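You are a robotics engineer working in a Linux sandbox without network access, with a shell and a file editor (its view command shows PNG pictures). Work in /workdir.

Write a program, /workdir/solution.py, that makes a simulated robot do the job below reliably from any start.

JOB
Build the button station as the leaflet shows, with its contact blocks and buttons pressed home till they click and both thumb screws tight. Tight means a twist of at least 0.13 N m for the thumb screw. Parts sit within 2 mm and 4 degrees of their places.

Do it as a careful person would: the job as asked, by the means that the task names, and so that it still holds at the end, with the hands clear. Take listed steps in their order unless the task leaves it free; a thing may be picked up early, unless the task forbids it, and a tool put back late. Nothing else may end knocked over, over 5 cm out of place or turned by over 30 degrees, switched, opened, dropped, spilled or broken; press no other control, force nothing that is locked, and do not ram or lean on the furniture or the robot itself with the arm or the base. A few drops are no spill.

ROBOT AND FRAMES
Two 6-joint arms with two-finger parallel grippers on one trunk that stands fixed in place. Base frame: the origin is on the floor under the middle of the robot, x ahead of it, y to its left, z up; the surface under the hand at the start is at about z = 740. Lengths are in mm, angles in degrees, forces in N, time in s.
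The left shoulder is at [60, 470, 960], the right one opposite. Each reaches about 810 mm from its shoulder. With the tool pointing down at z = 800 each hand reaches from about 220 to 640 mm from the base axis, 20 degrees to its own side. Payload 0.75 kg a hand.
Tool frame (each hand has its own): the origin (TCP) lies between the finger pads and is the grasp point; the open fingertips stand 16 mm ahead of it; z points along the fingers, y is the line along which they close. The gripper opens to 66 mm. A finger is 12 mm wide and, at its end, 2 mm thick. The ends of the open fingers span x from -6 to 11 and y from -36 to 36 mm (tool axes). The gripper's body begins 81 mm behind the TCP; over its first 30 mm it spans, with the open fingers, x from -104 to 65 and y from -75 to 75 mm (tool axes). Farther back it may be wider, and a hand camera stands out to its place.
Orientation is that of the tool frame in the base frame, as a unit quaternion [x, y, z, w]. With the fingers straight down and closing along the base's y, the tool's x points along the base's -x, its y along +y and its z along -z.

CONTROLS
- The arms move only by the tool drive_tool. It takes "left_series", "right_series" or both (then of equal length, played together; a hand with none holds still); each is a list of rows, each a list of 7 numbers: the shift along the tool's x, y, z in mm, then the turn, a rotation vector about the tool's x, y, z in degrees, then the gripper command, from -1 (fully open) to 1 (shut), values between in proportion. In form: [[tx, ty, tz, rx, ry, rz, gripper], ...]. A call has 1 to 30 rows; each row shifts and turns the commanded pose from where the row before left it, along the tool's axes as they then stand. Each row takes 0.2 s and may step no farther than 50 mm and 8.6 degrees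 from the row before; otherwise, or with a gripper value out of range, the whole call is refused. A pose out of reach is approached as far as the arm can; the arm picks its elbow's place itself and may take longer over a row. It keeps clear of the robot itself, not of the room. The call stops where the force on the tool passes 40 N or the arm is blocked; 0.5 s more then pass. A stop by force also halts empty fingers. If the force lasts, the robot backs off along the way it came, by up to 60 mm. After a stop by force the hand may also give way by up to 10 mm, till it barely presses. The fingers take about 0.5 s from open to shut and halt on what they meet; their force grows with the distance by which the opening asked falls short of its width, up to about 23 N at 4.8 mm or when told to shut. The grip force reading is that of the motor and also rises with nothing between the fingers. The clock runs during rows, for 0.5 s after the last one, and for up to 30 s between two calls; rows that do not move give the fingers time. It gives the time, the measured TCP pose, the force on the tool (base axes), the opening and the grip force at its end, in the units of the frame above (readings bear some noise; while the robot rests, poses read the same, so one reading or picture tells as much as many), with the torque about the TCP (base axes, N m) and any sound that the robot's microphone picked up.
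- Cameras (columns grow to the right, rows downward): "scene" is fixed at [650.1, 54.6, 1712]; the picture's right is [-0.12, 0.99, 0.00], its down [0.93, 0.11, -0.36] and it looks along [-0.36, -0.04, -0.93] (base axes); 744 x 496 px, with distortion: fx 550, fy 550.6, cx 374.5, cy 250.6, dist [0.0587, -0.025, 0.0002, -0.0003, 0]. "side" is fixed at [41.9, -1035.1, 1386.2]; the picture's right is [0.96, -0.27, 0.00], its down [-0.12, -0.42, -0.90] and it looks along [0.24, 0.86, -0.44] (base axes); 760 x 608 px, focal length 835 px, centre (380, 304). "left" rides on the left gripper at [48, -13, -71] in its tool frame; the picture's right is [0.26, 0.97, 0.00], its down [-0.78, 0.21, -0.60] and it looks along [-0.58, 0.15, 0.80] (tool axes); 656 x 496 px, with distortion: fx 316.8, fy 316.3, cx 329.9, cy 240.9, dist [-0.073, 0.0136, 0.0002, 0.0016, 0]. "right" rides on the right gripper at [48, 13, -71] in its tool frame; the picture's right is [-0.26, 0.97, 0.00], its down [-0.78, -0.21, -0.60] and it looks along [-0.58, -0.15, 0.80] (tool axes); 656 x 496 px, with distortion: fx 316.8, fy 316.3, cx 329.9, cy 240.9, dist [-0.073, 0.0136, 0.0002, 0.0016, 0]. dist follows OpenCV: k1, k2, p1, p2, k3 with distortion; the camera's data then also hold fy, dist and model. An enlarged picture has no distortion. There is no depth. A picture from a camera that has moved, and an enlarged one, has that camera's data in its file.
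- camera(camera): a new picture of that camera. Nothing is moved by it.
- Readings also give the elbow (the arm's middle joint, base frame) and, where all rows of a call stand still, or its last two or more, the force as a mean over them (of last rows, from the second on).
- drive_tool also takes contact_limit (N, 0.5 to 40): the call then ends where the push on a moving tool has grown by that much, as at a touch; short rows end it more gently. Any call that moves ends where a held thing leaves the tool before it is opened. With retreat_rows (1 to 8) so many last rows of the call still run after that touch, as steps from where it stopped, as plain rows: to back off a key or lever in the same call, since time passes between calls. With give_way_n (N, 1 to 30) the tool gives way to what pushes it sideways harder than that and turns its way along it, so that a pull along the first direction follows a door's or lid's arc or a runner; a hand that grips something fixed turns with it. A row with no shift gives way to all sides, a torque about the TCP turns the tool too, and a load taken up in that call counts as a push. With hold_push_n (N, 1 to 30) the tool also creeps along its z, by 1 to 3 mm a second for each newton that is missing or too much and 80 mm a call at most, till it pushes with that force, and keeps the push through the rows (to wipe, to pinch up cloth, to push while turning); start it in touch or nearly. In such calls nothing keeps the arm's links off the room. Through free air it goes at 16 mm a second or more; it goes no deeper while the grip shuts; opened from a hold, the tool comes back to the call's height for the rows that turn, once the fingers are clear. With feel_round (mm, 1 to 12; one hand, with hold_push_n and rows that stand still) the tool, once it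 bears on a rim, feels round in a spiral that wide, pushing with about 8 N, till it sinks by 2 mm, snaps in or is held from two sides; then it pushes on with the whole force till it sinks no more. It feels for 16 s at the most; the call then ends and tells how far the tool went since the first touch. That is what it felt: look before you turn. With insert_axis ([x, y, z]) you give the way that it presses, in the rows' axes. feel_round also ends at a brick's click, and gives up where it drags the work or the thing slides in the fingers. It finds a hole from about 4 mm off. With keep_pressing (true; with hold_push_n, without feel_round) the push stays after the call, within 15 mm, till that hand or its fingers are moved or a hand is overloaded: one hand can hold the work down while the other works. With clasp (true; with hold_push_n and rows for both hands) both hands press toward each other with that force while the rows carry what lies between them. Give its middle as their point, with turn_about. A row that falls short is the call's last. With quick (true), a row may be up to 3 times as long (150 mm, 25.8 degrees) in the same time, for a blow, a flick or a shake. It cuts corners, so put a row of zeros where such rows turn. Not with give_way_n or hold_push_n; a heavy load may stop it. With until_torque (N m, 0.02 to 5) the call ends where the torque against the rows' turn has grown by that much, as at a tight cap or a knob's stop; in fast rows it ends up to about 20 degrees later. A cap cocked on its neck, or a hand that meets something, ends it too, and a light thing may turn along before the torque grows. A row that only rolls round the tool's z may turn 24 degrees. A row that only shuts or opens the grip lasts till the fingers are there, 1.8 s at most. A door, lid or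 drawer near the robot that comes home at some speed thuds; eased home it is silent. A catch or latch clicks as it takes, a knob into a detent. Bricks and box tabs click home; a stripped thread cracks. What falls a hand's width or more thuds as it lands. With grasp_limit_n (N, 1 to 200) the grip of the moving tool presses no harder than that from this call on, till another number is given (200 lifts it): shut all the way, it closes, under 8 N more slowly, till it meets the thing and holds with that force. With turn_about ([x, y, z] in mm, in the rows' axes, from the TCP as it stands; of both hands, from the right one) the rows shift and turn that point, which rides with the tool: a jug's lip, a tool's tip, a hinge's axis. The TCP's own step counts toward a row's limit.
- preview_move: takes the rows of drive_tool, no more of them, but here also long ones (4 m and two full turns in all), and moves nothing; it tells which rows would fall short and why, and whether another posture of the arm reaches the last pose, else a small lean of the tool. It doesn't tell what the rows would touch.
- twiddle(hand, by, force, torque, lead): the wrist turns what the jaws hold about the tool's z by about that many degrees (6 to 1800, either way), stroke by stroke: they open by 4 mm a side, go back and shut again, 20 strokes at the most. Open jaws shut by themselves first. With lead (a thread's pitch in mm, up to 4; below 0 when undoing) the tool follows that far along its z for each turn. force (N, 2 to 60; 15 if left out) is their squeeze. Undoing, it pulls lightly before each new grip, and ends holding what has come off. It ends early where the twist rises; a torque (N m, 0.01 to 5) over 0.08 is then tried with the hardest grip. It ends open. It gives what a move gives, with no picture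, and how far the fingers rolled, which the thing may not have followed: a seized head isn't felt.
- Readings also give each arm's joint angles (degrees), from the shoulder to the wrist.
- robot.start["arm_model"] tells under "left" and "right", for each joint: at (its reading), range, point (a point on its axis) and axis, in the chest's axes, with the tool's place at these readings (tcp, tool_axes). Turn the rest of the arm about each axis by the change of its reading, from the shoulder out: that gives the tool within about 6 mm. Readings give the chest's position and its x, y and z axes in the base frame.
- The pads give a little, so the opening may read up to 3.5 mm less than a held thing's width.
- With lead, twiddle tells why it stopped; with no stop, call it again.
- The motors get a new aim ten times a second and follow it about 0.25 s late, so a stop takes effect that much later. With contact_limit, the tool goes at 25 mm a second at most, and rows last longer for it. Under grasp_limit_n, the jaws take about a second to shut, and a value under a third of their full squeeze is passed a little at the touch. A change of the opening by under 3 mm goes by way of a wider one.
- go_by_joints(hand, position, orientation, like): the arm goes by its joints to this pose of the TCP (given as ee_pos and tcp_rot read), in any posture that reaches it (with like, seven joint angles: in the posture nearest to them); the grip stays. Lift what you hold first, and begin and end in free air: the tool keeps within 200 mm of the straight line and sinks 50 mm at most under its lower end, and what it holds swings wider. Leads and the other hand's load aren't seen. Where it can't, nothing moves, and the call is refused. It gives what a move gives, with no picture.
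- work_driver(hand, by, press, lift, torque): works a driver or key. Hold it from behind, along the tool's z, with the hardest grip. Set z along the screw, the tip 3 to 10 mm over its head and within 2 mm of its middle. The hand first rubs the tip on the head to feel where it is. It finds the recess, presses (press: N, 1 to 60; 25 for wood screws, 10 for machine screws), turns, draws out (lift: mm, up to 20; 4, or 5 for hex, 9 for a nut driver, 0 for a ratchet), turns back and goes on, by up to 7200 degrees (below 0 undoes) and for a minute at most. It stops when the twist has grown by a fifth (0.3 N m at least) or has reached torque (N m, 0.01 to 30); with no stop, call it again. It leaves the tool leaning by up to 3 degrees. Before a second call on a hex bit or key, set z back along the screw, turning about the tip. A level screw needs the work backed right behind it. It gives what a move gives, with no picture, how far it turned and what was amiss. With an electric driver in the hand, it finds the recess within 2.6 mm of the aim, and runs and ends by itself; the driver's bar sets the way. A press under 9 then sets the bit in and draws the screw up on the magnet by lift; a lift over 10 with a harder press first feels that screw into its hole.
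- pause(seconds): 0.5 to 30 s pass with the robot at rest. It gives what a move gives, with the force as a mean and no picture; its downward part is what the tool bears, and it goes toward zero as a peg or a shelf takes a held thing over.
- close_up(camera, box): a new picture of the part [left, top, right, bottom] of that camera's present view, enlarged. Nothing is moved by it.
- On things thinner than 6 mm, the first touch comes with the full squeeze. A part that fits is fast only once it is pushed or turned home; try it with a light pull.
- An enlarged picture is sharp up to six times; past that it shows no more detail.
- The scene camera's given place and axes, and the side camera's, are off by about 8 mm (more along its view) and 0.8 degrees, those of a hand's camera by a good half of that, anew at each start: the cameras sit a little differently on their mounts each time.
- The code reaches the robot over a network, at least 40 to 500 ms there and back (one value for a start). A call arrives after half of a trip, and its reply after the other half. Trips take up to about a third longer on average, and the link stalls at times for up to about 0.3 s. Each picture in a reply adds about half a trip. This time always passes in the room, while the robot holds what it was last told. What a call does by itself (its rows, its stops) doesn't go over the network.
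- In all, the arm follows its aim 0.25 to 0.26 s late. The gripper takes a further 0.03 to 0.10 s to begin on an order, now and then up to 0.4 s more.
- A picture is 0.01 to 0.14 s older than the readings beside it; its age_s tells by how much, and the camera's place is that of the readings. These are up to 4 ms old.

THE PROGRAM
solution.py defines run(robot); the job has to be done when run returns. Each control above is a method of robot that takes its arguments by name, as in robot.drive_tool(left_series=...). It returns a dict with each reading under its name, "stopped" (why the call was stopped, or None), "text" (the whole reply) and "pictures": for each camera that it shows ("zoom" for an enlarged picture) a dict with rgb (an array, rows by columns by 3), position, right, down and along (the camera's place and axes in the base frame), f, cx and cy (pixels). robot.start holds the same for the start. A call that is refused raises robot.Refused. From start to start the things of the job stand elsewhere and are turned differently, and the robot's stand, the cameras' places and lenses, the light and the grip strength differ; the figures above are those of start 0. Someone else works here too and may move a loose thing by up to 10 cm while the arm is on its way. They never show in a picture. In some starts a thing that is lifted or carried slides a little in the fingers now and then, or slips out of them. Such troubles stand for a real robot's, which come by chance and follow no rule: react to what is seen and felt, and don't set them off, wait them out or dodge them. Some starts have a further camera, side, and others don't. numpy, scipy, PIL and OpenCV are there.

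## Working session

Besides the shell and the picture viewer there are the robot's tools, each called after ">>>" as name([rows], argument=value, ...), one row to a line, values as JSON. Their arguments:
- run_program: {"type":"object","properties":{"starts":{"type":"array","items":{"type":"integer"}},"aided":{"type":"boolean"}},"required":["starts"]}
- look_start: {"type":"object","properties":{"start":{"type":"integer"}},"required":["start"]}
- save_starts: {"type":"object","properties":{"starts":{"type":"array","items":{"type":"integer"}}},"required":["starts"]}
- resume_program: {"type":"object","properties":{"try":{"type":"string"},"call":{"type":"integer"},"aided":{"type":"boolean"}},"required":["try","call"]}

Start 0 reads:
clock: 0.0
left_ee_pos: [321.5, 146.3, 1020.8]
left_tcp_rot: [0.003, 1.0, 0.005, -0.005]
left_force: [-0.1, 0.3, -1.0]
left_torque: [0.05, -0.02, 0.0]
left_finger_gap: 66.2
left_grip_force: 0.1
left_joint angles: [51.0, 11.8, 0.0, 82.2, 0.1, 86.8, 50.7]
left_elbow: [137.4, 378.3, 1242.4]
right_ee_pos: [260.1, -125.7, 1073.8]
right_tcp_rot: [-0.002, 1.0, -0.007, -0.003]
right_force: [0.3, 0.5, 0.4]
right_torque: [-0.05, -0.02, 0.01]
right_finger_gap: 66.0
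right_grip_force: 0.1
right_joint angles: [59.8, 8.4, 0.0, 76.8, 0.0, 95.8, 59.5]
right_elbow: [110.6, -380.9, 1246.1]
chest position: [-0.1, -0.0, 959.8]
chest axes: [[1.0, -0.0004, 0.0], [0.0004, 1.0, 0.0], [0.0, 0.0, 1.0]]
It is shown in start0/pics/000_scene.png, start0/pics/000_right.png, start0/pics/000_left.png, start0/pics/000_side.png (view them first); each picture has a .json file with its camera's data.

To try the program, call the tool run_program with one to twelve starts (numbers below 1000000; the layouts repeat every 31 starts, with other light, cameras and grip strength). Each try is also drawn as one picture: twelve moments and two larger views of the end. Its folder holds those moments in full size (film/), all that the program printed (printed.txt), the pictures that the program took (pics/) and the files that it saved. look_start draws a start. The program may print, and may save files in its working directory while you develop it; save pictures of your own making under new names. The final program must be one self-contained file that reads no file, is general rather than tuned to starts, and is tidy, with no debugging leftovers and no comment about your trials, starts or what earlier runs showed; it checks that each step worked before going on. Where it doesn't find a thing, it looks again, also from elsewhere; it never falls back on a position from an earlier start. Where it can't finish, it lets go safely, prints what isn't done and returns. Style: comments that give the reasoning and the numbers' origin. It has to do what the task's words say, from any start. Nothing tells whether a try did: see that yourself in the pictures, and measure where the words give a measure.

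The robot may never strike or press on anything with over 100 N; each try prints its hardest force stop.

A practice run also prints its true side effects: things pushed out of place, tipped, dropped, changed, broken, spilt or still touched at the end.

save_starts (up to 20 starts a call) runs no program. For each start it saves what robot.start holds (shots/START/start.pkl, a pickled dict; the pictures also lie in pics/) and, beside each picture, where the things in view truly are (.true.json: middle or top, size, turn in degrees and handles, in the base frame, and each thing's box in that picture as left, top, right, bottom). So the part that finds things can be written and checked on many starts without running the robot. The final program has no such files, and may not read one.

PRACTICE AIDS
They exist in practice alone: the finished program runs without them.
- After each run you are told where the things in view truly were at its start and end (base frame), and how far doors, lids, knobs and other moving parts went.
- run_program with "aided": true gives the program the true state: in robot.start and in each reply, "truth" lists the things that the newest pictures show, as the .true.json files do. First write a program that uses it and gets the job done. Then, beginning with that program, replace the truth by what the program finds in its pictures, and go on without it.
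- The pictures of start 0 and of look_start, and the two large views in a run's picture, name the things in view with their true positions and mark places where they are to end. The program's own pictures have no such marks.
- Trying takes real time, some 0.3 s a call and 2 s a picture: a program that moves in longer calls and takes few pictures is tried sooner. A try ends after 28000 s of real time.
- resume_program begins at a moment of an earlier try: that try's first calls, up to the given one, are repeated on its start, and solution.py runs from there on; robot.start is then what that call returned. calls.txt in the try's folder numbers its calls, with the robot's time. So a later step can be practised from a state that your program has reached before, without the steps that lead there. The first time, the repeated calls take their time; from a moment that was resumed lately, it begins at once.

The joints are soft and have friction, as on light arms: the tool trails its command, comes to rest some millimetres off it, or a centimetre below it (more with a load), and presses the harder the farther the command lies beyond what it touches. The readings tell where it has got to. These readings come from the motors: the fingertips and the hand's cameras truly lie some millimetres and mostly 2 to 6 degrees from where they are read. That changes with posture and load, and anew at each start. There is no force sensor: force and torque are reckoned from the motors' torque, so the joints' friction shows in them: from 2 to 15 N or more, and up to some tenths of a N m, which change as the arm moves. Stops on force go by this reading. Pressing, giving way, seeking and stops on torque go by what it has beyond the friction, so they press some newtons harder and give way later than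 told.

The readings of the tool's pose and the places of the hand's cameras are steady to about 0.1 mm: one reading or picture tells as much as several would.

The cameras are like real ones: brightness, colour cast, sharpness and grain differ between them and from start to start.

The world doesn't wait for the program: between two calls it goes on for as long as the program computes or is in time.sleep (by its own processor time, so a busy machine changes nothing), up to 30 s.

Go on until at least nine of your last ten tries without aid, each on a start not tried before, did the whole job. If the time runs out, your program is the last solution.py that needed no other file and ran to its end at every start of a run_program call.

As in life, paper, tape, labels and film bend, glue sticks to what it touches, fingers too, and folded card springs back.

```bash
cd /workdir; ls -laR . | head -50; for f in start0/pics/*.json; do echo $f; cat $f; echo; done; nproc; free -g; python3 -c "import cv2, scipy, numpy, sys; print(cv2.__version__, scipy.__version__, numpy.__version__, sys.version)"
```

```text
.:
total 16
drwxr-xr-x  4 agent agent 4096 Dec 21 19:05 .
drwxr-xr-x 22 root  root  4096 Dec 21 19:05 ..
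drwxr-xr-x  2 agent agent 4096 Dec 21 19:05 pics
drwxr-xr-x  3 agent agent 4096 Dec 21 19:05 start0

./pics:
total 8
drwxr-xr-x 2 agent agent 4096 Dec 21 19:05 .
drwxr-xr-x 4 agent agent 4096 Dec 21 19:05 ..

./start0:
total 12
drwxr-xr-x 3 agent agent 4096 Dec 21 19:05 .
drwxr-xr-x 4 agent agent 4096 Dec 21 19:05 ..
drwxr-xr-x 2 agent agent 4096 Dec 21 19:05 pics

./start0/pics:
total 1796
drwxr-xr-x 2 agent agent   4096 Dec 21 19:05 .
drwxr-xr-x 3 agent agent   4096 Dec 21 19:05 ..
-rw-r--r-- 1 agent agent    273 Jan  1  1970 000_left.json
-rw-r--r-- 1 agent agent 394447 Jan  1  1970 000_left.png
-rw-r--r-- 1 agent agent    276 Jan  1  1970 000_right.json
-rw-r--r-- 1 agent agent 390061 Jan  1  1970 000_right.png
-rw-r--r-- 1 agent agent    273 Jan  1  1970 000_scene.json
-rw-r--r-- 1 agent agent 451797 Jan  1  1970 000_scene.png
-rw-r--r-- 1 agent agent    194 Jan  1  1970 000_side.json
-rw-r--r-- 1 agent agent 566936 Jan  1  1970 000_side.png
start0/pics/000_left.json
{"position": [273.9, 133.0, 1092.9], "right": [-0.2524, 0.9675, 0.0119], "down": [0.7821, 0.1968, 0.5912], "along": [0.5697, 0.1585, -0.8064], "f": 316.8, "cx": 329.9, "cy": 240.9, "fy": 316.3, "dist": [-0.073, 0.0136, 0.0002, 0.0016, 0], "model": "radial", "age_s": 0.102}
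start0/pics/000_right.json
{"position": [213.1, -112.0, 1145.4], "right": [0.2514, 0.9677, -0.0157], "down": [0.7811, -0.1933, 0.5938], "along": [0.5717, -0.1616, -0.8044], "f": 316.8, "cx": 329.9, "cy": 240.9, "fy": 316.3, "dist": [-0.073, 0.0136, 0.0002, 0.0016, 0], "model": "radial", "age_s": 0.103}
start0/pics/000_scene.json
{"position": [650.1, 54.6, 1712.0], "right": [-0.1173, 0.9931, 0.0], "down": [0.9257, 0.1094, -0.3621], "along": [-0.3596, -0.0425, -0.9322], "f": 550.0, "cx": 374.5, "cy": 250.6, "fy": 550.6, "dist": [0.0587, -0.025, 0.0002, -0.0003, 0], "model": "radial", "age_s": 0.106}
start0/pics/000_side.json
{"position": [41.9, -1035.1, 1386.2], "right": [0.962, -0.273, 0.0], "down": [-0.1206, -0.4249, -0.8972], "along": [0.245, 0.8631, -0.4417], "f": 835.2, "cx": 380.0, "cy": 304.0, "age_s": 0.122}
2
               total        used        free      shared  buff/cache   available
Mem:               3           0           3           0           0           3
Swap:              0           0           0
4.12.0 1.16.1 2.3.5 3.13.15 (main, Aug  5 2026, 12:25:43) [GCC 15.3.0]
```

View /workdir/start0/pics/000_scene.png

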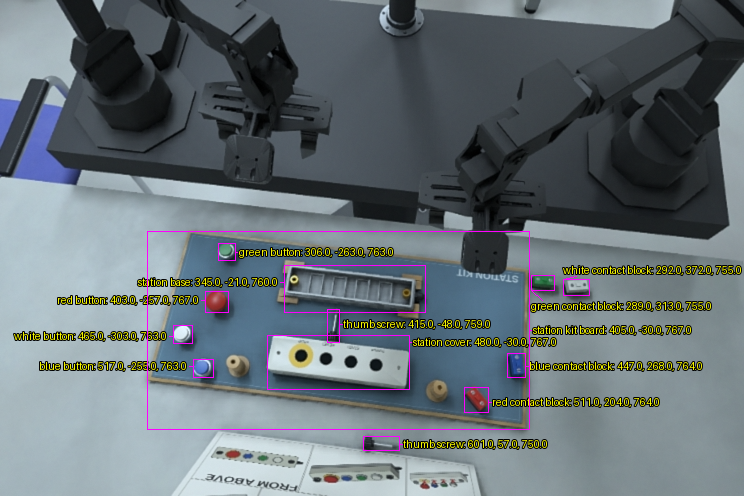

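View /workdir/start0/pics/000_right.png

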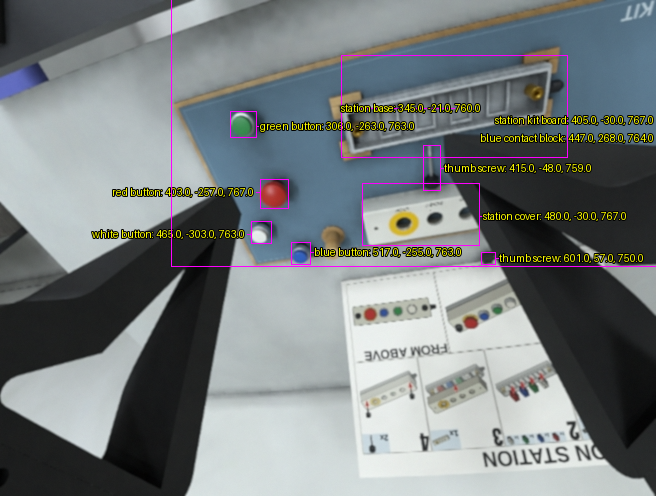

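View /workdir/start0/pics/000_left.png

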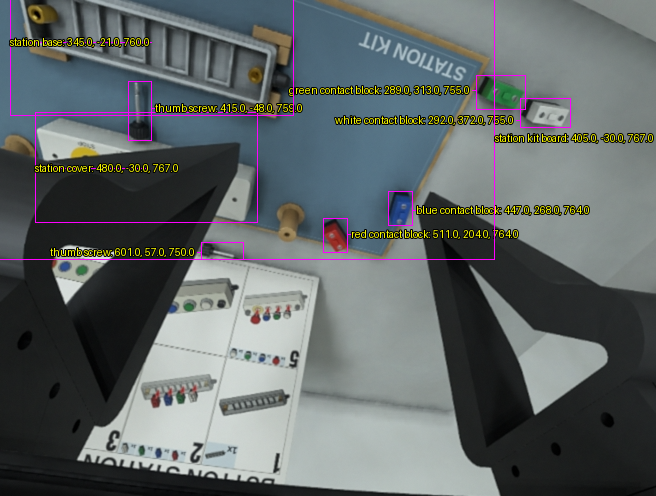

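View /workdir/start0/pics/000_side.png

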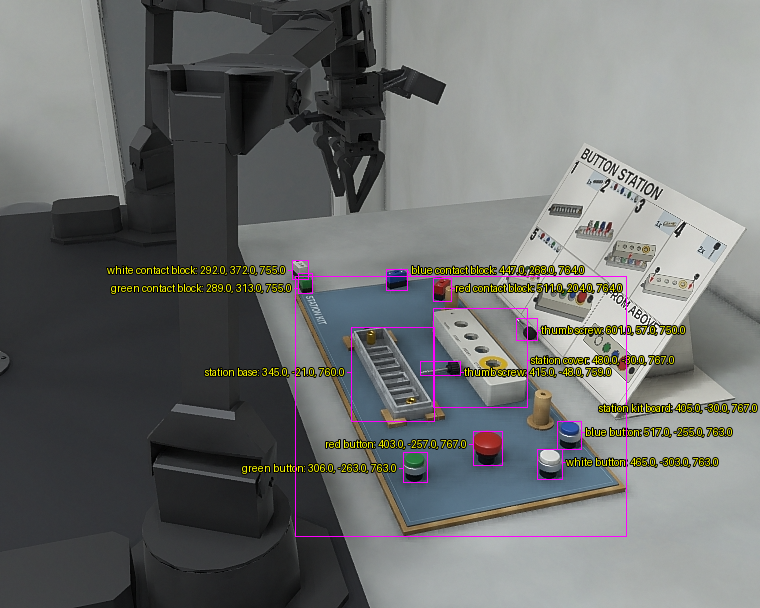

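>>> save_starts(starts=[0,1,2,3,4,5,6,7,8,9,10,11,12,13,14,15,16,17,18,19])

```text
shots/0: start.pkl, pics/000_scene.true.json, pics/000_right.true.json, pics/000_left.true.json, pics/000_side.true.json
shots/1: start.pkl, pics/000_scene.true.json, pics/000_right.true.json, pics/000_left.true.json, pics/000_side.true.json
shots/2: start.pkl, pics/000_scene.true.json, pics/000_right.true.json, pics/000_left.true.json, pics/000_side.true.json
shots/3: start.pkl, pics/000_scene.true.json, pics/000_right.true.json, pics/000_left.true.json, pics/000_side.true.json
shots/4: start.pkl, pics/000_scene.true.json, pics/000_right.true.json, pics/000_left.true.json, pics/000_side.true.json
shots/5: start.pkl, pics/000_scene.true.json, pics/000_right.true.json, pics/000_left.true.json, pics/000_side.true.json
shots/6: start.pkl, pics/000_scene.true.json, pics/000_right.true.json, pics/000_left.true.json, pics/000_side.true.json
shots/7: start.pkl, pics/000_scene.true.json, pics/000_right.true.json, pics/000_left.true.json, pics/000_side.true.json
shots/8: start.pkl, pics/000_scene.true.json, pics/000_right.true.json, pics/000_left.true.json, pics/000_side.true.json
shots/9: start.pkl, pics/000_scene.true.json, pics/000_right.true.json, pics/000_left.true.json, pics/000_side.true.json
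shots/10: start.pkl, pics/000_scene.true.json, pics/000_right.true.json, pics/000_left.true.json, pics/000_side.true.json
shots/11: start.pkl, pics/000_scene.true.json, pics/000_right.true.json, pics/000_left.true.json, pics/000_side.true.json
shots/12: start.pkl, pics/000_scene.true.json, pics/000_right.true.json, pics/000_left.true.json, pics/000_side.true.json
shots/13: start.pkl, pics/000_scene.true.json, pics/000_right.true.json, pics/000_left.true.json, pics/000_side.true.json
shots/14: start.pkl, pics/000_scene.true.json, pics/000_right.true.json, pics/000_left.true.json, pics/000_side.true.json
shots/15: start.pkl, pics/000_scene.true.json, pics/000_right.true.json, pics/000_left.true.json, pics/000_side.true.json
shots/16: start.pkl, pics/000_scene.true.json, pics/000_right.true.json, pics/000_left.true.json, pics/000_side.true.json
shots/17: start.pkl, pics/000_scene.true.json, pics/000_right.true.json, pics/000_left.true.json, pics/000_side.true.json
shots/18: start.pkl, pics/000_scene.true.json, pics/000_right.true.json, pics/000_left.true.json, pics/000_side.true.json
shots/19: start.pkl, pics/000_scene.true.json, pics/000_right.true.json, pics/000_left.true.json, pics/000_side.true.json
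```

```bash
cd /workdir; ls shots/0 shots/0/pics; cat shots/0/pics/000_scene.true.json; echo; python3 -c "
import pickle
d=pickle.load(open('shots/0/start.pkl','rb'))
for k,v in d.items():
    if k=='pictures':
        for c,p in v.items():
            print(c,{a:(b.shape if hasattr(b,'shape') else b) for a,b in p.items()})
    else: print(k,':',v)
"; pip list 2>/dev/null
```

```text
shots/0:
pics
start.pkl

shots/0/pics:
000_left.json
000_left.png
000_left.true.json
000_right.json
000_right.png
000_right.true.json
000_scene.json
000_scene.png
000_scene.true.json
000_side.json
000_side.png
000_side.true.json
{"time_s": 0.0, "things": [{"name": "station cover", "centre": [480.0, -30.0, 767.0], "size": [232.0, 58.0, 36.0], "yaw": -90.0, "tilt": 0, "foot_top_z": [749.0, 785.0], "box": [267, 335, 409, 389]}, {"name": "white contact block", "centre": [292.0, 372.0, 755.0], "size": [18.0, 34.0, 31.0], "yaw": 10.0, "tilt": 0, "foot_top_z": [740.0, 771.0], "box": [563, 279, 589, 295]}, {"name": "green contact block", "centre": [289.0, 313.0, 755.0], "size": [18.0, 34.0, 31.0], "yaw": -179.0, "tilt": 0, "foot_top_z": [740.0, 771.0], "box": [531, 275, 554, 290]}, {"name": "blue contact block", "centre": [447.0, 268.0, 764.0], "size": [18.0, 34.0, 31.0], "yaw": 100.0, "tilt": 0, "foot_top_z": [749.0, 780.0], "box": [507, 353, 525, 377]}, {"name": "red contact block", "centre": [511.0, 204.0, 764.0], "size": [18.0, 34.0, 31.0], "yaw": 135.0, "tilt": 0, "foot_top_z": [749.0, 780.0], "box": [464, 387, 488, 412]}, {"name": "white button", "centre": [465.0, -303.0, 763.0], "size": [29.0, 29.0, 29.0], "yaw": 114.0, "tilt": 0, "foot_top_z": [749.0, 778.0], "box": [173, 325, 192, 343]}, {"name": "green button", "centre": [306.0, -263.0, 763.0], "size": [29.0, 29.0, 29.0], "yaw": 178.0, "tilt":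 0, "foot_top_z": [749.0, 778.0], "box": [218, 243, 235, 260]}, {"name": "blue button", "centre": [517.0, -255.0, 763.0], "size": [29.0, 29.0, 29.0], "yaw": -60.0, "tilt": 0, "foot_top_z": [749.0, 778.0], "box": [193, 359, 213, 377]}, {"name": "red button", "centre": [403.0, -257.0, 767.0], "size": [36.0, 36.0, 37.0], "yaw": 111.0, "tilt": 0, "foot_top_z": [749.0, 786.0], "box": [205, 291, 228, 312]}, {"name": "thumb screw", "centre": [415.0, -48.0, 759.0], "size": [20.0, 20.0, 58.0], "yaw": 90.0, "tilt": 90, "foot_top_z": [749.0, 769.0], "box": [327, 309, 339, 342]}, {"name": "thumb screw", "centre": [601.0, 57.0, 750.0], "size": [20.0, 20.0, 58.0], "yaw": -1.0, "tilt": 90, "foot_top_z": [736.0, 764.0], "box": [363, 436, 399, 450]}, {"name": "station base", "centre": [345.0, -21.0, 760.0], "size": [250.0, 58.0, 22.0], "yaw": -90.0, "tilt": 0, "foot_top_z": [749.0, 771.0], "box": [284, 265, 425, 312]}, {"name": "station kit board", "centre": [405.0, -30.0, 767.0], "size": [640.0, 280.0, 55.0], "yaw": -90.0, "tilt": 0, "foot_top_z": [740.0, 795.0], "box": [147, 231, 529, 429]}]}
stopped : None
text : clock: 0.0
left_ee_pos: [321.5, 146.3, 1020.8]
left_tcp_rot: [0.003, 1.0, 0.005, -0.005]
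left_force: [-0.1, 0.3, -1.0]
left_torque: [0.05, -0.02, 0.0]
left_finger_gap: 66.2
left_grip_force: 0.1
left_joint angles: [51.0, 11.8, 0.0, 82.2, 0.1, 86.8, 50.7]
left_elbow: [137.4, 378.3, 1242.4]
right_ee_pos: [260.1, -125.7, 1073.8]
right_tcp_rot: [-0.002, 1.0, -0.007, -0.003]
right_force: [0.3, 0.5, 0.4]
right_torque: [-0.05, -0.02, 0.01]
right_finger_gap: 66.0
right_grip_force: 0.1
right_joint angles: [59.8, 8.4, 0.0, 76.8, 0.0, 95.8, 59.5]
right_elbow: [110.6, -380.9, 1246.1]
chest position: [-0.1, -0.0, 959.8]
chest axes: [[1.0, -0.0004, 0.0], [0.0004, 1.0, 0.0], [0.0, 0.0, 1.0]]
clock : 0.0
left_ee_pos : [321.5, 146.3, 1020.8]
left_tcp_rot : [0.003, 1.0, 0.005, -0.005]
left_force : [-0.1, 0.3, -1.0]
left_torque : [0.05, -0.02, 0.0]
left_finger_gap : 66.2
left_grip_force : 0.1
left_joint angles : [51.0, 11.8, 0.0, 82.2, 0.1, 86.8, 50.7]
left_elbow : [137.4, 378.3, 1242.4]
right_ee_pos : [260.1, -125.7, 1073.8]
right_tcp_rot : [-0.002, 1.0, -0.007, -0.003]
right_force : [0.3, 0.5, 0.4]
right_torque : [-0.05, -0.02, 0.01]
right_finger_gap : 66.0
right_grip_force : 0.1
right_joint angles : [59.8, 8.4, 0.0, 76.8, 0.0, 95.8, 59.5]
right_elbow : [110.6, -380.9, 1246.1]
chest position : [-0.1, -0.0, 959.8]
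chest axes : [[1.0, -0.0004, 0.0], [0.0004, 1.0, 0.0], [0.0, 0.0, 1.0]]
scene {'position': (3,), 'right': (3,), 'down': (3,), 'along': (3,), 'f': 550.0, 'cx': 374.5, 'cy': 250.6, 'fy': 550.6, 'dist': (5,), 'model': 'radial', 'age_s': 0.106, 'rgb': (496, 744, 3)}
right {'position': (3,), 'right': (3,), 'down': (3,), 'along': (3,), 'f': 316.8, 'cx': 329.9, 'cy': 240.9, 'fy': 316.3, 'dist': (5,), 'model': 'radial', 'age_s': 0.103, 'rgb': (496, 656, 3)}
left {'position': (3,), 'right': (3,), 'down': (3,), 'along': (3,), 'f': 316.8, 'cx': 329.9, 'cy': 240.9, 'fy': 316.3, 'dist': (5,), 'model': 'radial', 'age_s': 0.102, 'rgb': (496, 656, 3)}
side {'position': (3,), 'right': (3,), 'down': (3,), 'along': (3,), 'f': 835.2, 'cx': 380.0, 'cy': 304.0, 'age_s': 0.122, 'rgb': (608, 760, 3)}
arm_model : {'left': {'at': [51.03, 11.78, 0.0, 82.23, 0.11, 86.83, 50.75], 'range': [[-175.0, 175.0], [-104.0, 70.0], [0.0, 0.0], [2.0, 178.0], [-175.0, 175.0], [-105.0, 126.0], [-175.0, 175.0]], 'point': [[60.0, 470.0, -48.1], [60.0, 470.0, 0.0], [60.0, 470.0, 0.0], [135.2, 377.1, 281.5], [260.7, 221.9, 267.5], [323.4, 144.4, 260.5], [322.3, 145.5, 155.8]], 'axis': [[0.0, 0.0, -1.0], [0.7774, 0.6289, 0.0], [0.0, 0.0, 0.0], [0.7774, 0.6289, 0.0], [-0.6274, 0.7755, 0.07], [0.7774, 0.629, -0.0018], [0.0107, -0.0103, 0.9999]], 'slides': [False, False, False, False, False, False, False], 'tcp': [321.4, 146.5, 60.8], 'tool_axes': [[-0.9999, 0.004, 0.0099], [0.0041, 0.9999, 0.0103], [-0.0099, 0.0103, -0.9999]]}, 'right': {'at': [59.83, 8.36, 0.0, 76.77, 0.02, 95.8, 59.52], 'range': [[-175.0, 175.0], [-104.0, 70.0], [0.0, 0.0], [2.0, 178.0], [-175.0, 175.0], [-105.0, 126.0], [-175.0, 175.0]], 'point': [[60.0, -470.0, -48.0], [60.0, -470.0, 0.0], [60.0, -470.0, 0.0], [111.5, -381.4, 288.2], [211.7, -209.1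, 305.1], [261.8, -122.9, 313.6], [260.9, -124.4, 208.9]], 'axis': [[0.0, 0.0, 1.0], [-0.8645, 0.5026, 0.0], [0.0, 0.0, 0.0], [-0.8645, 0.5026, 0.0], [0.5008, 0.8614, 0.0849], [-0.8646, 0.5025, 0.0004], [-0.0085, -0.0138, -0.9999]], 'slides': [False, False, False, False, False, False, False], 'tcp': [260.1, -125.7, 113.9], 'tool_axes': [[-1.0, -0.0046, 0.0077], [-0.0047, 0.9999, -0.0137], [-0.0077, -0.0138, -0.9999]]}}
```

>>> save_starts(starts=[20,21,22,23,24,25,26,27,28,29,30])

```text
shots/20: start.pkl, pics/000_scene.true.json, pics/000_right.true.json, pics/000_left.true.json, pics/000_side.true.json
shots/21: start.pkl, pics/000_scene.true.json, pics/000_right.true.json, pics/000_left.true.json, pics/000_side.true.json
shots/22: start.pkl, pics/000_scene.true.json, pics/000_right.true.json, pics/000_left.true.json, pics/000_side.true.json
shots/23: start.pkl, pics/000_scene.true.json, pics/000_right.true.json, pics/000_left.true.json, pics/000_side.true.json
shots/24: start.pkl, pics/000_scene.true.json, pics/000_right.true.json, pics/000_left.true.json, pics/000_side.true.json
shots/25: start.pkl, pics/000_scene.true.json, pics/000_right.true.json, pics/000_left.true.json, pics/000_side.true.json
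shots/26: start.pkl, pics/000_scene.true.json, pics/000_right.true.json, pics/000_left.true.json, pics/000_side.true.json
shots/27: start.pkl, pics/000_scene.true.json, pics/000_right.true.json, pics/000_left.true.json, pics/000_side.true.json
shots/28: start.pkl, pics/000_scene.true.json, pics/000_right.true.json, pics/000_left.true.json, pics/000_side.true.json
shots/29: start.pkl, pics/000_scene.true.json, pics/000_right.true.json, pics/000_left.true.json, pics/000_side.true.json
shots/30: start.pkl, pics/000_scene.true.json, pics/000_right.true.json, pics/000_left.true.json, pics/000_side.true.json
```

```bash
cd /workdir; mkdir -p dev view; cat > dev/sheet.py <<'E'
import pickle, numpy as np, cv2, sys
def sheet(cam, ids, name, cols=3, sc=0.85):
    ims=[]
    for i in ids:
        d=pickle.load(open(f'shots/{i}/start.pkl','rb'))
        im=d['pictures'][cam]['rgb'][:,:,::-1].copy()
        im=cv2.resize(im,None,fx=sc,fy=sc,interpolation=cv2.INTER_AREA)
        cv2.putText(im,str(i),(5,25),0,0.9,(0,255,255),2)
        ims.append(im)
    h=max(i.shape[0] for i in ims); w=max(i.shape[1] for i in ims)
    rows=(len(ims)+cols-1)//cols
    S=np.zeros((rows*h,cols*w,3),np.uint8)
    for k,im in enumerate(ims):
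        S[k//cols*h:k//cols*h+im.shape[0],k%cols*w:k%cols*w+im.shape[1]]=im
    cv2.imwrite(name,S)
sheet('scene',range(0,9),'view/sc0.png')
sheet('scene',range(9,18),'view/sc1.png')
sheet('scene',range(18,31),'view/sc2.png',4,0.65)
sheet('side',range(0,9),'view/sd0.png',3,0.8)
E
python3 dev/sheet.py; python3 - <<'E'
import json,pickle
for i in range(31):
    t=json.load(open(f'/workdir/shots/{i}/pics/000_scene.true.json'))['things']
    d=pickle.load(open(f'/workdir/shots/{i}/start.pkl','rb'))
    print(i, list(d['pictures']), d['chest position'], d['pictures']['scene']['position'], d['pictures']['scene']['rgb'].shape, d['pictures']['scene']['f'])
    for x in t:
        if 'station' in x['name']: print('   ',x['name'],x['centre'],x['size'],x['yaw'],x['tilt'],x['foot_top_z'])
E
```

```text
0 ['scene', 'right', 'left', 'side'] [-0.1, -0.0, 959.8] [ 650.1   54.6 1712. ] (496, 744, 3) 550.0
    station cover [480.0, -30.0, 767.0] [232.0, 58.0, 36.0] -90.0 0 [749.0, 785.0]
    station base [345.0, -21.0, 760.0] [250.0, 58.0, 22.0] -90.0 0 [749.0, 771.0]
    station kit board [405.0, -30.0, 767.0] [640.0, 280.0, 55.0] -90.0 0 [740.0, 795.0]
1 ['scene', 'right', 'left', 'side'] [0.1, 0.1, 960.0] [ 348.4   88.1 1733.9] (496, 744, 3) 472.2
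    station cover [585.0, 8.0, 767.0] [232.0, 58.0, 36.0] -112.0 0 [749.0, 785.0]
    station base [445.0, 29.0, 760.0] [250.0, 58.0, 22.0] -90.0 0 [749.0, 771.0]
    station kit board [505.0, 20.0, 767.0] [640.0, 280.0, 55.0] -90.0 0 [740.0, 795.0]
2 ['scene', 'right', 'left', 'side'] [-0.0, 0.1, 960.0] [ 486.7    7.7 1770.9] (496, 744, 3) 430.6
    station cover [580.0, 70.0, 767.0] [232.0, 58.0, 36.0] -90.0 0 [749.0, 785.0]
    station base [445.0, 79.0, 760.0] [250.0, 58.0, 22.0] -90.0 0 [749.0, 771.0]
    station kit board [505.0, 70.0, 767.0] [640.0, 280.0, 55.0] -90.0 0 [740.0, 795.0]
3 ['scene', 'right', 'left', 'side'] [0.0, 0.1, 960.1] [ 250.3   46.4 1763.4] (496, 744, 3) 559.1
    station cover [530.0, -30.0, 767.0] [232.0, 58.0, 36.0] -90.0 0 [749.0, 785.0]
    station base [395.0, -21.0, 760.0] [250.0, 58.0, 22.0] -90.0 0 [749.0, 771.0]
    station kit board [455.0, -30.0, 767.0] [640.0, 280.0, 55.0] -90.0 0 [740.0, 795.0]
    button station leaflet [765.0, -5.0, 873.0] [420.0, 193.0, 265.0] -82.0 0 [740.0, 1005.0]
4 ['scene', 'right', 'left', 'side'] [-0.2, -0.1, 959.9] [  47.2  137.4 2165.7] (496, 744, 3) 587.8
    station cover [530.0, -80.0, 767.0] [232.0, 58.0, 36.0] -90.0 0 [749.0, 785.0]
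    station base [395.0, -71.0, 760.0] [250.0, 58.0, 22.0] -90.0 0 [749.0, 771.0]
    station kit board [455.0, -80.0, 767.0] [640.0, 280.0, 55.0] -90.0 0 [740.0, 795.0]
5 ['scene', 'right', 'left', 'side'] [-0.0, -0.1, 960.0] [ 518.4  260.1 1758.6] (496, 744, 3) 471.4
    station cover [522.0, 38.0, 767.0] [232.0, 58.0, 36.0] 100.0 0 [749.0, 785.0]
    station base [395.0, 29.0, 760.0] [250.0, 58.0, 22.0] -90.0 0 [749.0, 771.0]
    station kit board [455.0, 20.0, 767.0] [640.0, 280.0, 55.0] -90.0 0 [740.0, 795.0]
    button station leaflet [735.0, -6.0, 873.0] [420.0, 193.0, 265.0] -91.0 0 [740.0, 1005.0]
6 ['scene', 'right', 'left', 'side'] [-0.0, 0.1, 960.0] [ 341.1  110.4 1784.8] (496, 744, 3) 535.4
    station cover [530.0, 20.0, 767.0] [232.0, 58.0, 36.0] -90.0 0 [749.0, 785.0]
    station base [395.0, 29.0, 760.0] [250.0, 58.0, 22.0] -90.0 0 [749.0, 771.0]
    station kit board [455.0, 20.0, 767.0] [640.0, 280.0, 55.0] -90.0 0 [740.0, 795.0]
7 ['scene', 'right', 'left', 'side'] [-0.2, 0.2, 960.0] [ 589.2 -335.5 1796.3] (496, 744, 3) 483.0
    station cover [507.0, -7.0, 767.0] [232.0, 58.0, 36.0] -80.0 0 [749.0, 785.0]
    station base [395.0, -21.0, 760.0] [250.0, 58.0, 22.0] -90.0 0 [749.0, 771.0]
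    station kit board [455.0, -30.0, 767.0] [640.0, 280.0, 55.0] -90.0 0 [740.0, 795.0]
8 ['scene', 'right', 'left', 'side'] [-0.1, 0.1, 960.1] [ 592.   130.4 1714. ] (496, 744, 3) 444.6
    station cover [525.0, 37.0, 767.0] [232.0, 58.0, 36.0] -101.0 0 [749.0, 785.0]
    station base [395.0, 29.0, 760.0] [250.0, 58.0, 22.0] -90.0 0 [749.0, 771.0]
    station kit board [455.0, 20.0, 767.0] [640.0, 280.0, 55.0] -90.0 0 [740.0, 795.0]
9 ['scene', 'right', 'left', 'side'] [-0.0, -0.2, 959.8] [  87.   110.5 2089.6] (496, 744, 3) 645.9
    station cover [549.0, -153.0, 767.0] [232.0, 58.0, 36.0] 107.0 0 [749.0, 785.0]
    station base [395.0, -121.0, 760.0] [250.0, 58.0, 22.0] -90.0 0 [749.0, 771.0]
    station kit board [455.0, -130.0, 767.0] [640.0, 280.0, 55.0] -90.0 0 [740.0, 795.0]
10 ['scene', 'right', 'left', 'side'] [-0.1, 0.1, 960.0] [  81.5   52.6 1706. ] (496, 744, 3) 502.2
    station cover [530.0, 120.0, 767.0] [232.0, 58.0, 36.0] -90.0 0 [749.0, 785.0]
    station base [395.0, 129.0, 760.0] [250.0, 58.0, 22.0] -90.0 0 [749.0, 771.0]
    station kit board [455.0, 120.0, 767.0] [640.0, 280.0, 55.0] -90.0 0 [740.0, 795.0]
11 ['scene', 'right', 'left', 'side'] [-0.0, 0.1, 959.9] [ 255.3   38.9 1736.6] (496, 744, 3) 528.9
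    station cover [530.0, -80.0, 767.0] [232.0, 58.0, 36.0] -90.0 0 [749.0, 785.0]
    station base [395.0, -71.0, 760.0] [250.0, 58.0, 22.0] -90.0 0 [749.0, 771.0]
    station kit board [455.0, -80.0, 767.0] [640.0, 280.0, 55.0] -90.0 0 [740.0, 795.0]
12 ['scene', 'right', 'left', 'side'] [0.0, 0.1, 959.9] [ 685.7    8.5 2177.5] (496, 744, 3) 655.2
    station cover [500.0, 18.0, 767.0] [232.0, 58.0, 36.0] -100.0 0 [749.0, 785.0]
    station base [395.0, 29.0, 760.0] [250.0, 58.0, 22.0] -90.0 0 [749.0, 771.0]
    station kit board [455.0, 20.0, 767.0] [640.0, 280.0, 55.0] -90.0 0 [740.0, 795.0]
13 ['scene', 'right', 'left', 'side'] [-0.1, -0.1, 960.1] [ 477.6  131.4 1769.1] (496, 744, 3) 430.3
    station cover [557.0, 58.0, 767.0] [232.0, 58.0, 36.0] -74.0 0 [749.0, 785.0]
    station base [445.0, 79.0, 760.0] [250.0, 58.0, 22.0] -90.0 0 [749.0, 771.0]
    station kit board [505.0, 70.0, 767.0] [640.0, 280.0, 55.0] -90.0 0 [740.0, 795.0]
14 ['scene', 'right', 'left', 'side'] [0.1, -0.1, 959.8] [ 722.2  104.2 1734.4] (496, 744, 3) 651.3
    station cover [510.0, -3.0, 767.0] [232.0, 58.0, 36.0] 88.0 0 [749.0, 785.0]
    station base [395.0, 29.0, 760.0] [250.0, 58.0, 22.0] -90.0 0 [749.0, 771.0]
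    station kit board [455.0, 20.0, 767.0] [640.0, 280.0, 55.0] -90.0 0 [740.0, 795.0]
15 ['scene', 'right', 'left', 'side'] [0.1, -0.2, 960.0] [ 113.3 -124.4 1804.7] (496, 744, 3) 427.8
    station cover [443.0, 69.0, 767.0] [232.0, 58.0, 36.0] 88.0 0 [749.0, 785.0]
    station base [345.0, 79.0, 760.0] [250.0, 58.0, 22.0] -90.0 0 [749.0, 771.0]
    station kit board [405.0, 70.0, 767.0] [640.0, 280.0, 55.0] -90.0 0 [740.0, 795.0]
    button station leaflet [713.0, 73.0, 873.0] [420.0, 193.0, 265.0] -83.0 0 [740.0, 1005.0]
16 ['scene', 'right', 'left', 'side'] [0.1, 0.1, 959.9] [ 243.8  195.3 1760.3] (496, 744, 3) 461.3
    station cover [530.0, -30.0, 767.0] [232.0, 58.0, 36.0] -90.0 0 [749.0, 785.0]
    station base [395.0, -21.0, 760.0] [250.0, 58.0, 22.0] -90.0 0 [749.0, 771.0]
    station kit board [455.0, -30.0, 767.0] [640.0, 280.0, 55.0] -90.0 0 [740.0, 795.0]
17 ['scene', 'right', 'left', 'side'] [-0.1, 0.0, 959.9] [ 257.7   74.6 1754.2] (496, 744, 3) 467.9
    station cover [530.0, 20.0, 767.0] [232.0, 58.0, 36.0] -90.0 0 [749.0, 785.0]
    station base [395.0, 29.0, 760.0] [250.0, 58.0, 22.0] -90.0 0 [749.0, 771.0]
    station kit board [455.0, 20.0, 767.0] [640.0, 280.0, 55.0] -90.0 0 [740.0, 795.0]
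18 ['scene', 'right', 'left', 'side'] [-0.1, -0.0, 959.9] [ 201.4   80.1 1775.2] (496, 744, 3) 534.1
    station cover [478.0, -86.0, 767.0] [232.0, 58.0, 36.0] -89.0 0 [749.0, 785.0]
    station base [395.0, -121.0, 760.0] [250.0, 58.0, 22.0] -90.0 0 [749.0, 771.0]
    station kit board [455.0, -130.0, 767.0] [640.0, 280.0, 55.0] -90.0 0 [740.0, 795.0]
19 ['scene', 'right', 'left', 'side'] [0.2, -0.1, 960.0] [ 629.3 -160.4 1829.6] (496, 744, 3) 548.4
    station cover [530.0, 70.0, 767.0] [232.0, 58.0, 36.0] -90.0 0 [749.0, 785.0]
    station base [395.0, 79.0, 760.0] [250.0, 58.0, 22.0] -90.0 0 [749.0, 771.0]
    station kit board [455.0, 70.0, 767.0] [640.0, 280.0, 55.0] -90.0 0 [740.0, 795.0]
20 ['scene', 'right', 'left', 'side'] [0.0, -0.0, 960.0] [ 189.2  234.1 1748.3] (496, 744, 3) 593.4
    station cover [588.0, 40.0, 767.0] [232.0, 58.0, 36.0] 109.0 0 [749.0, 785.0]
    station base [445.0, 29.0, 760.0] [250.0, 58.0, 22.0] -90.0 0 [749.0, 771.0]
    station kit board [505.0, 20.0, 767.0] [640.0, 280.0, 55.0] -90.0 0 [740.0, 795.0]
21 ['scene', 'right', 'left', 'side'] [0.1, -0.0, 960.1] [ 272.6  -86.1 1783.6] (496, 744, 3) 361.1
    station cover [530.0, 70.0, 767.0] [232.0, 58.0, 36.0] -90.0 0 [749.0, 785.0]
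    station base [395.0, 79.0, 760.0] [250.0, 58.0, 22.0] -90.0 0 [749.0, 771.0]
    station kit board [455.0, 70.0, 767.0] [640.0, 280.0, 55.0] -90.0 0 [740.0, 795.0]
    button station leaflet [767.0, 45.0, 873.0] [420.0, 193.0, 265.0] -84.0 0 [740.0, 1005.0]
22 ['scene', 'right', 'left', 'side'] [-0.0, 0.0, 960.0] [ 222.2 -222.3 1702.4] (496, 744, 3) 604.1
    station cover [530.0, 70.0, 767.0] [232.0, 58.0, 36.0] -90.0 0 [749.0, 785.0]
    station base [395.0, 79.0, 760.0] [250.0, 58.0, 22.0] -90.0 0 [749.0, 771.0]
    station kit board [455.0, 70.0, 767.0] [640.0, 280.0, 55.0] -90.0 0 [740.0, 795.0]
23 ['scene', 'right', 'left', 'side'] [0.0, -0.1, 960.0] [ 522.9   46.5 1810.8] (496, 744, 3) 545.0
    station cover [546.0, 135.0, 767.0] [232.0, 58.0, 36.0] 77.0 0 [749.0, 785.0]
    station base [395.0, 129.0, 760.0] [250.0, 58.0, 22.0] -90.0 0 [749.0, 771.0]
    station kit board [455.0, 120.0, 767.0] [640.0, 280.0, 55.0] -90.0 0 [740.0, 795.0]
24 ['scene', 'right', 'left', 'side'] [0.1, -0.0, 960.0] [ 241.8  146.4 1732.5] (496, 744, 3) 544.1
    station cover [530.0, -130.0, 767.0] [232.0, 58.0, 36.0] -90.0 0 [749.0, 785.0]
    station base [395.0, -121.0, 760.0] [250.0, 58.0, 22.0] -90.0 0 [749.0, 771.0]
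    station kit board [455.0, -130.0, 767.0] [640.0, 280.0, 55.0] -90.0 0 [740.0, 795.0]
25 ['scene', 'right', 'left', 'side'] [0.1, -0.1, 960.0] [ 216.4   78.6 1756.2] (496, 744, 3) 503.0
    station cover [480.0, -45.0, 767.0] [232.0, 58.0, 36.0] 91.0 0 [749.0, 785.0]
    station base [395.0, -71.0, 760.0] [250.0, 58.0, 22.0] -90.0 0 [749.0, 771.0]
    station kit board [455.0, -80.0, 767.0] [640.0, 280.0, 55.0] -90.0 0 [740.0, 795.0]
26 ['scene', 'right', 'left', 'side'] [0.0, -0.1, 960.1] [ 173.8 -115.7 1724.6] (496, 744, 3) 597.1
    station cover [530.0, -180.0, 767.0] [232.0, 58.0, 36.0] -90.0 0 [749.0, 785.0]
    station base [395.0, -171.0, 760.0] [250.0, 58.0, 22.0] -90.0 0 [749.0, 771.0]
    station kit board [455.0, -180.0, 767.0] [640.0, 280.0, 55.0] -90.0 0 [740.0, 795.0]
27 ['scene', 'right', 'left', 'side'] [-0.1, 0.1, 959.8] [ 578.   311.7 1742.2] (496, 744, 3) 477.8
    station cover [530.0, 120.0, 767.0] [232.0, 58.0, 36.0] -90.0 0 [749.0, 785.0]
    station base [395.0, 129.0, 760.0] [250.0, 58.0, 22.0] -90.0 0 [749.0, 771.0]
    station kit board [455.0, 120.0, 767.0] [640.0, 280.0, 55.0] -90.0 0 [740.0, 795.0]
28 ['scene', 'right', 'left', 'side'] [0.0, -0.0, 960.0] [ 280.7  -24.9 2125.6] (496, 744, 3) 655.2
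    station cover [530.0, 20.0, 767.0] [232.0, 58.0, 36.0] -90.0 0 [749.0, 785.0]
    station base [395.0, 29.0, 760.0] [250.0, 58.0, 22.0] -90.0 0 [749.0, 771.0]
    station kit board [455.0, 20.0, 767.0] [640.0, 280.0, 55.0] -90.0 0 [740.0, 795.0]
    button station leaflet [753.0, -37.0, 873.0] [420.0, 193.0, 265.0] -83.0 0 [740.0, 1005.0]
29 ['scene', 'right', 'left', 'side'] [-0.1, 0.0, 960.0] [ -59.  232. 2099.] (496, 744, 3) 655.2
    station cover [558.0, 5.0, 767.0] [232.0, 58.0, 36.0] -80.0 0 [749.0, 785.0]
    station base [395.0, 29.0, 760.0] [250.0, 58.0, 22.0] -90.0 0 [749.0, 771.0]
    station kit board [455.0, 20.0, 767.0] [640.0, 280.0, 55.0] -90.0 0 [740.0, 795.0]
    button station leaflet [753.0, -14.0, 873.0] [420.0, 193.0, 265.0] -85.0 0 [740.0, 1005.0]
30 ['scene', 'right', 'left', 'side'] [0.0, 0.0, 960.1] [ 584.9  256.6 1756. ] (496, 744, 3) 419.4
    station cover [494.0, 126.0, 767.0] [232.0, 58.0, 36.0] 82.0 0 [749.0, 785.0]
    station base [395.0, 129.0, 760.0] [250.0, 58.0, 22.0] -90.0 0 [749.0, 771.0]
    station kit board [455.0, 120.0, 767.0] [640.0, 280.0, 55.0] -90.0 0 [740.0, 795.0]
    button station leaflet [756.0, 213.0, 873.0] [420.0, 193.0, 265.0] -91.0 0 [740.0, 1005.0]
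```

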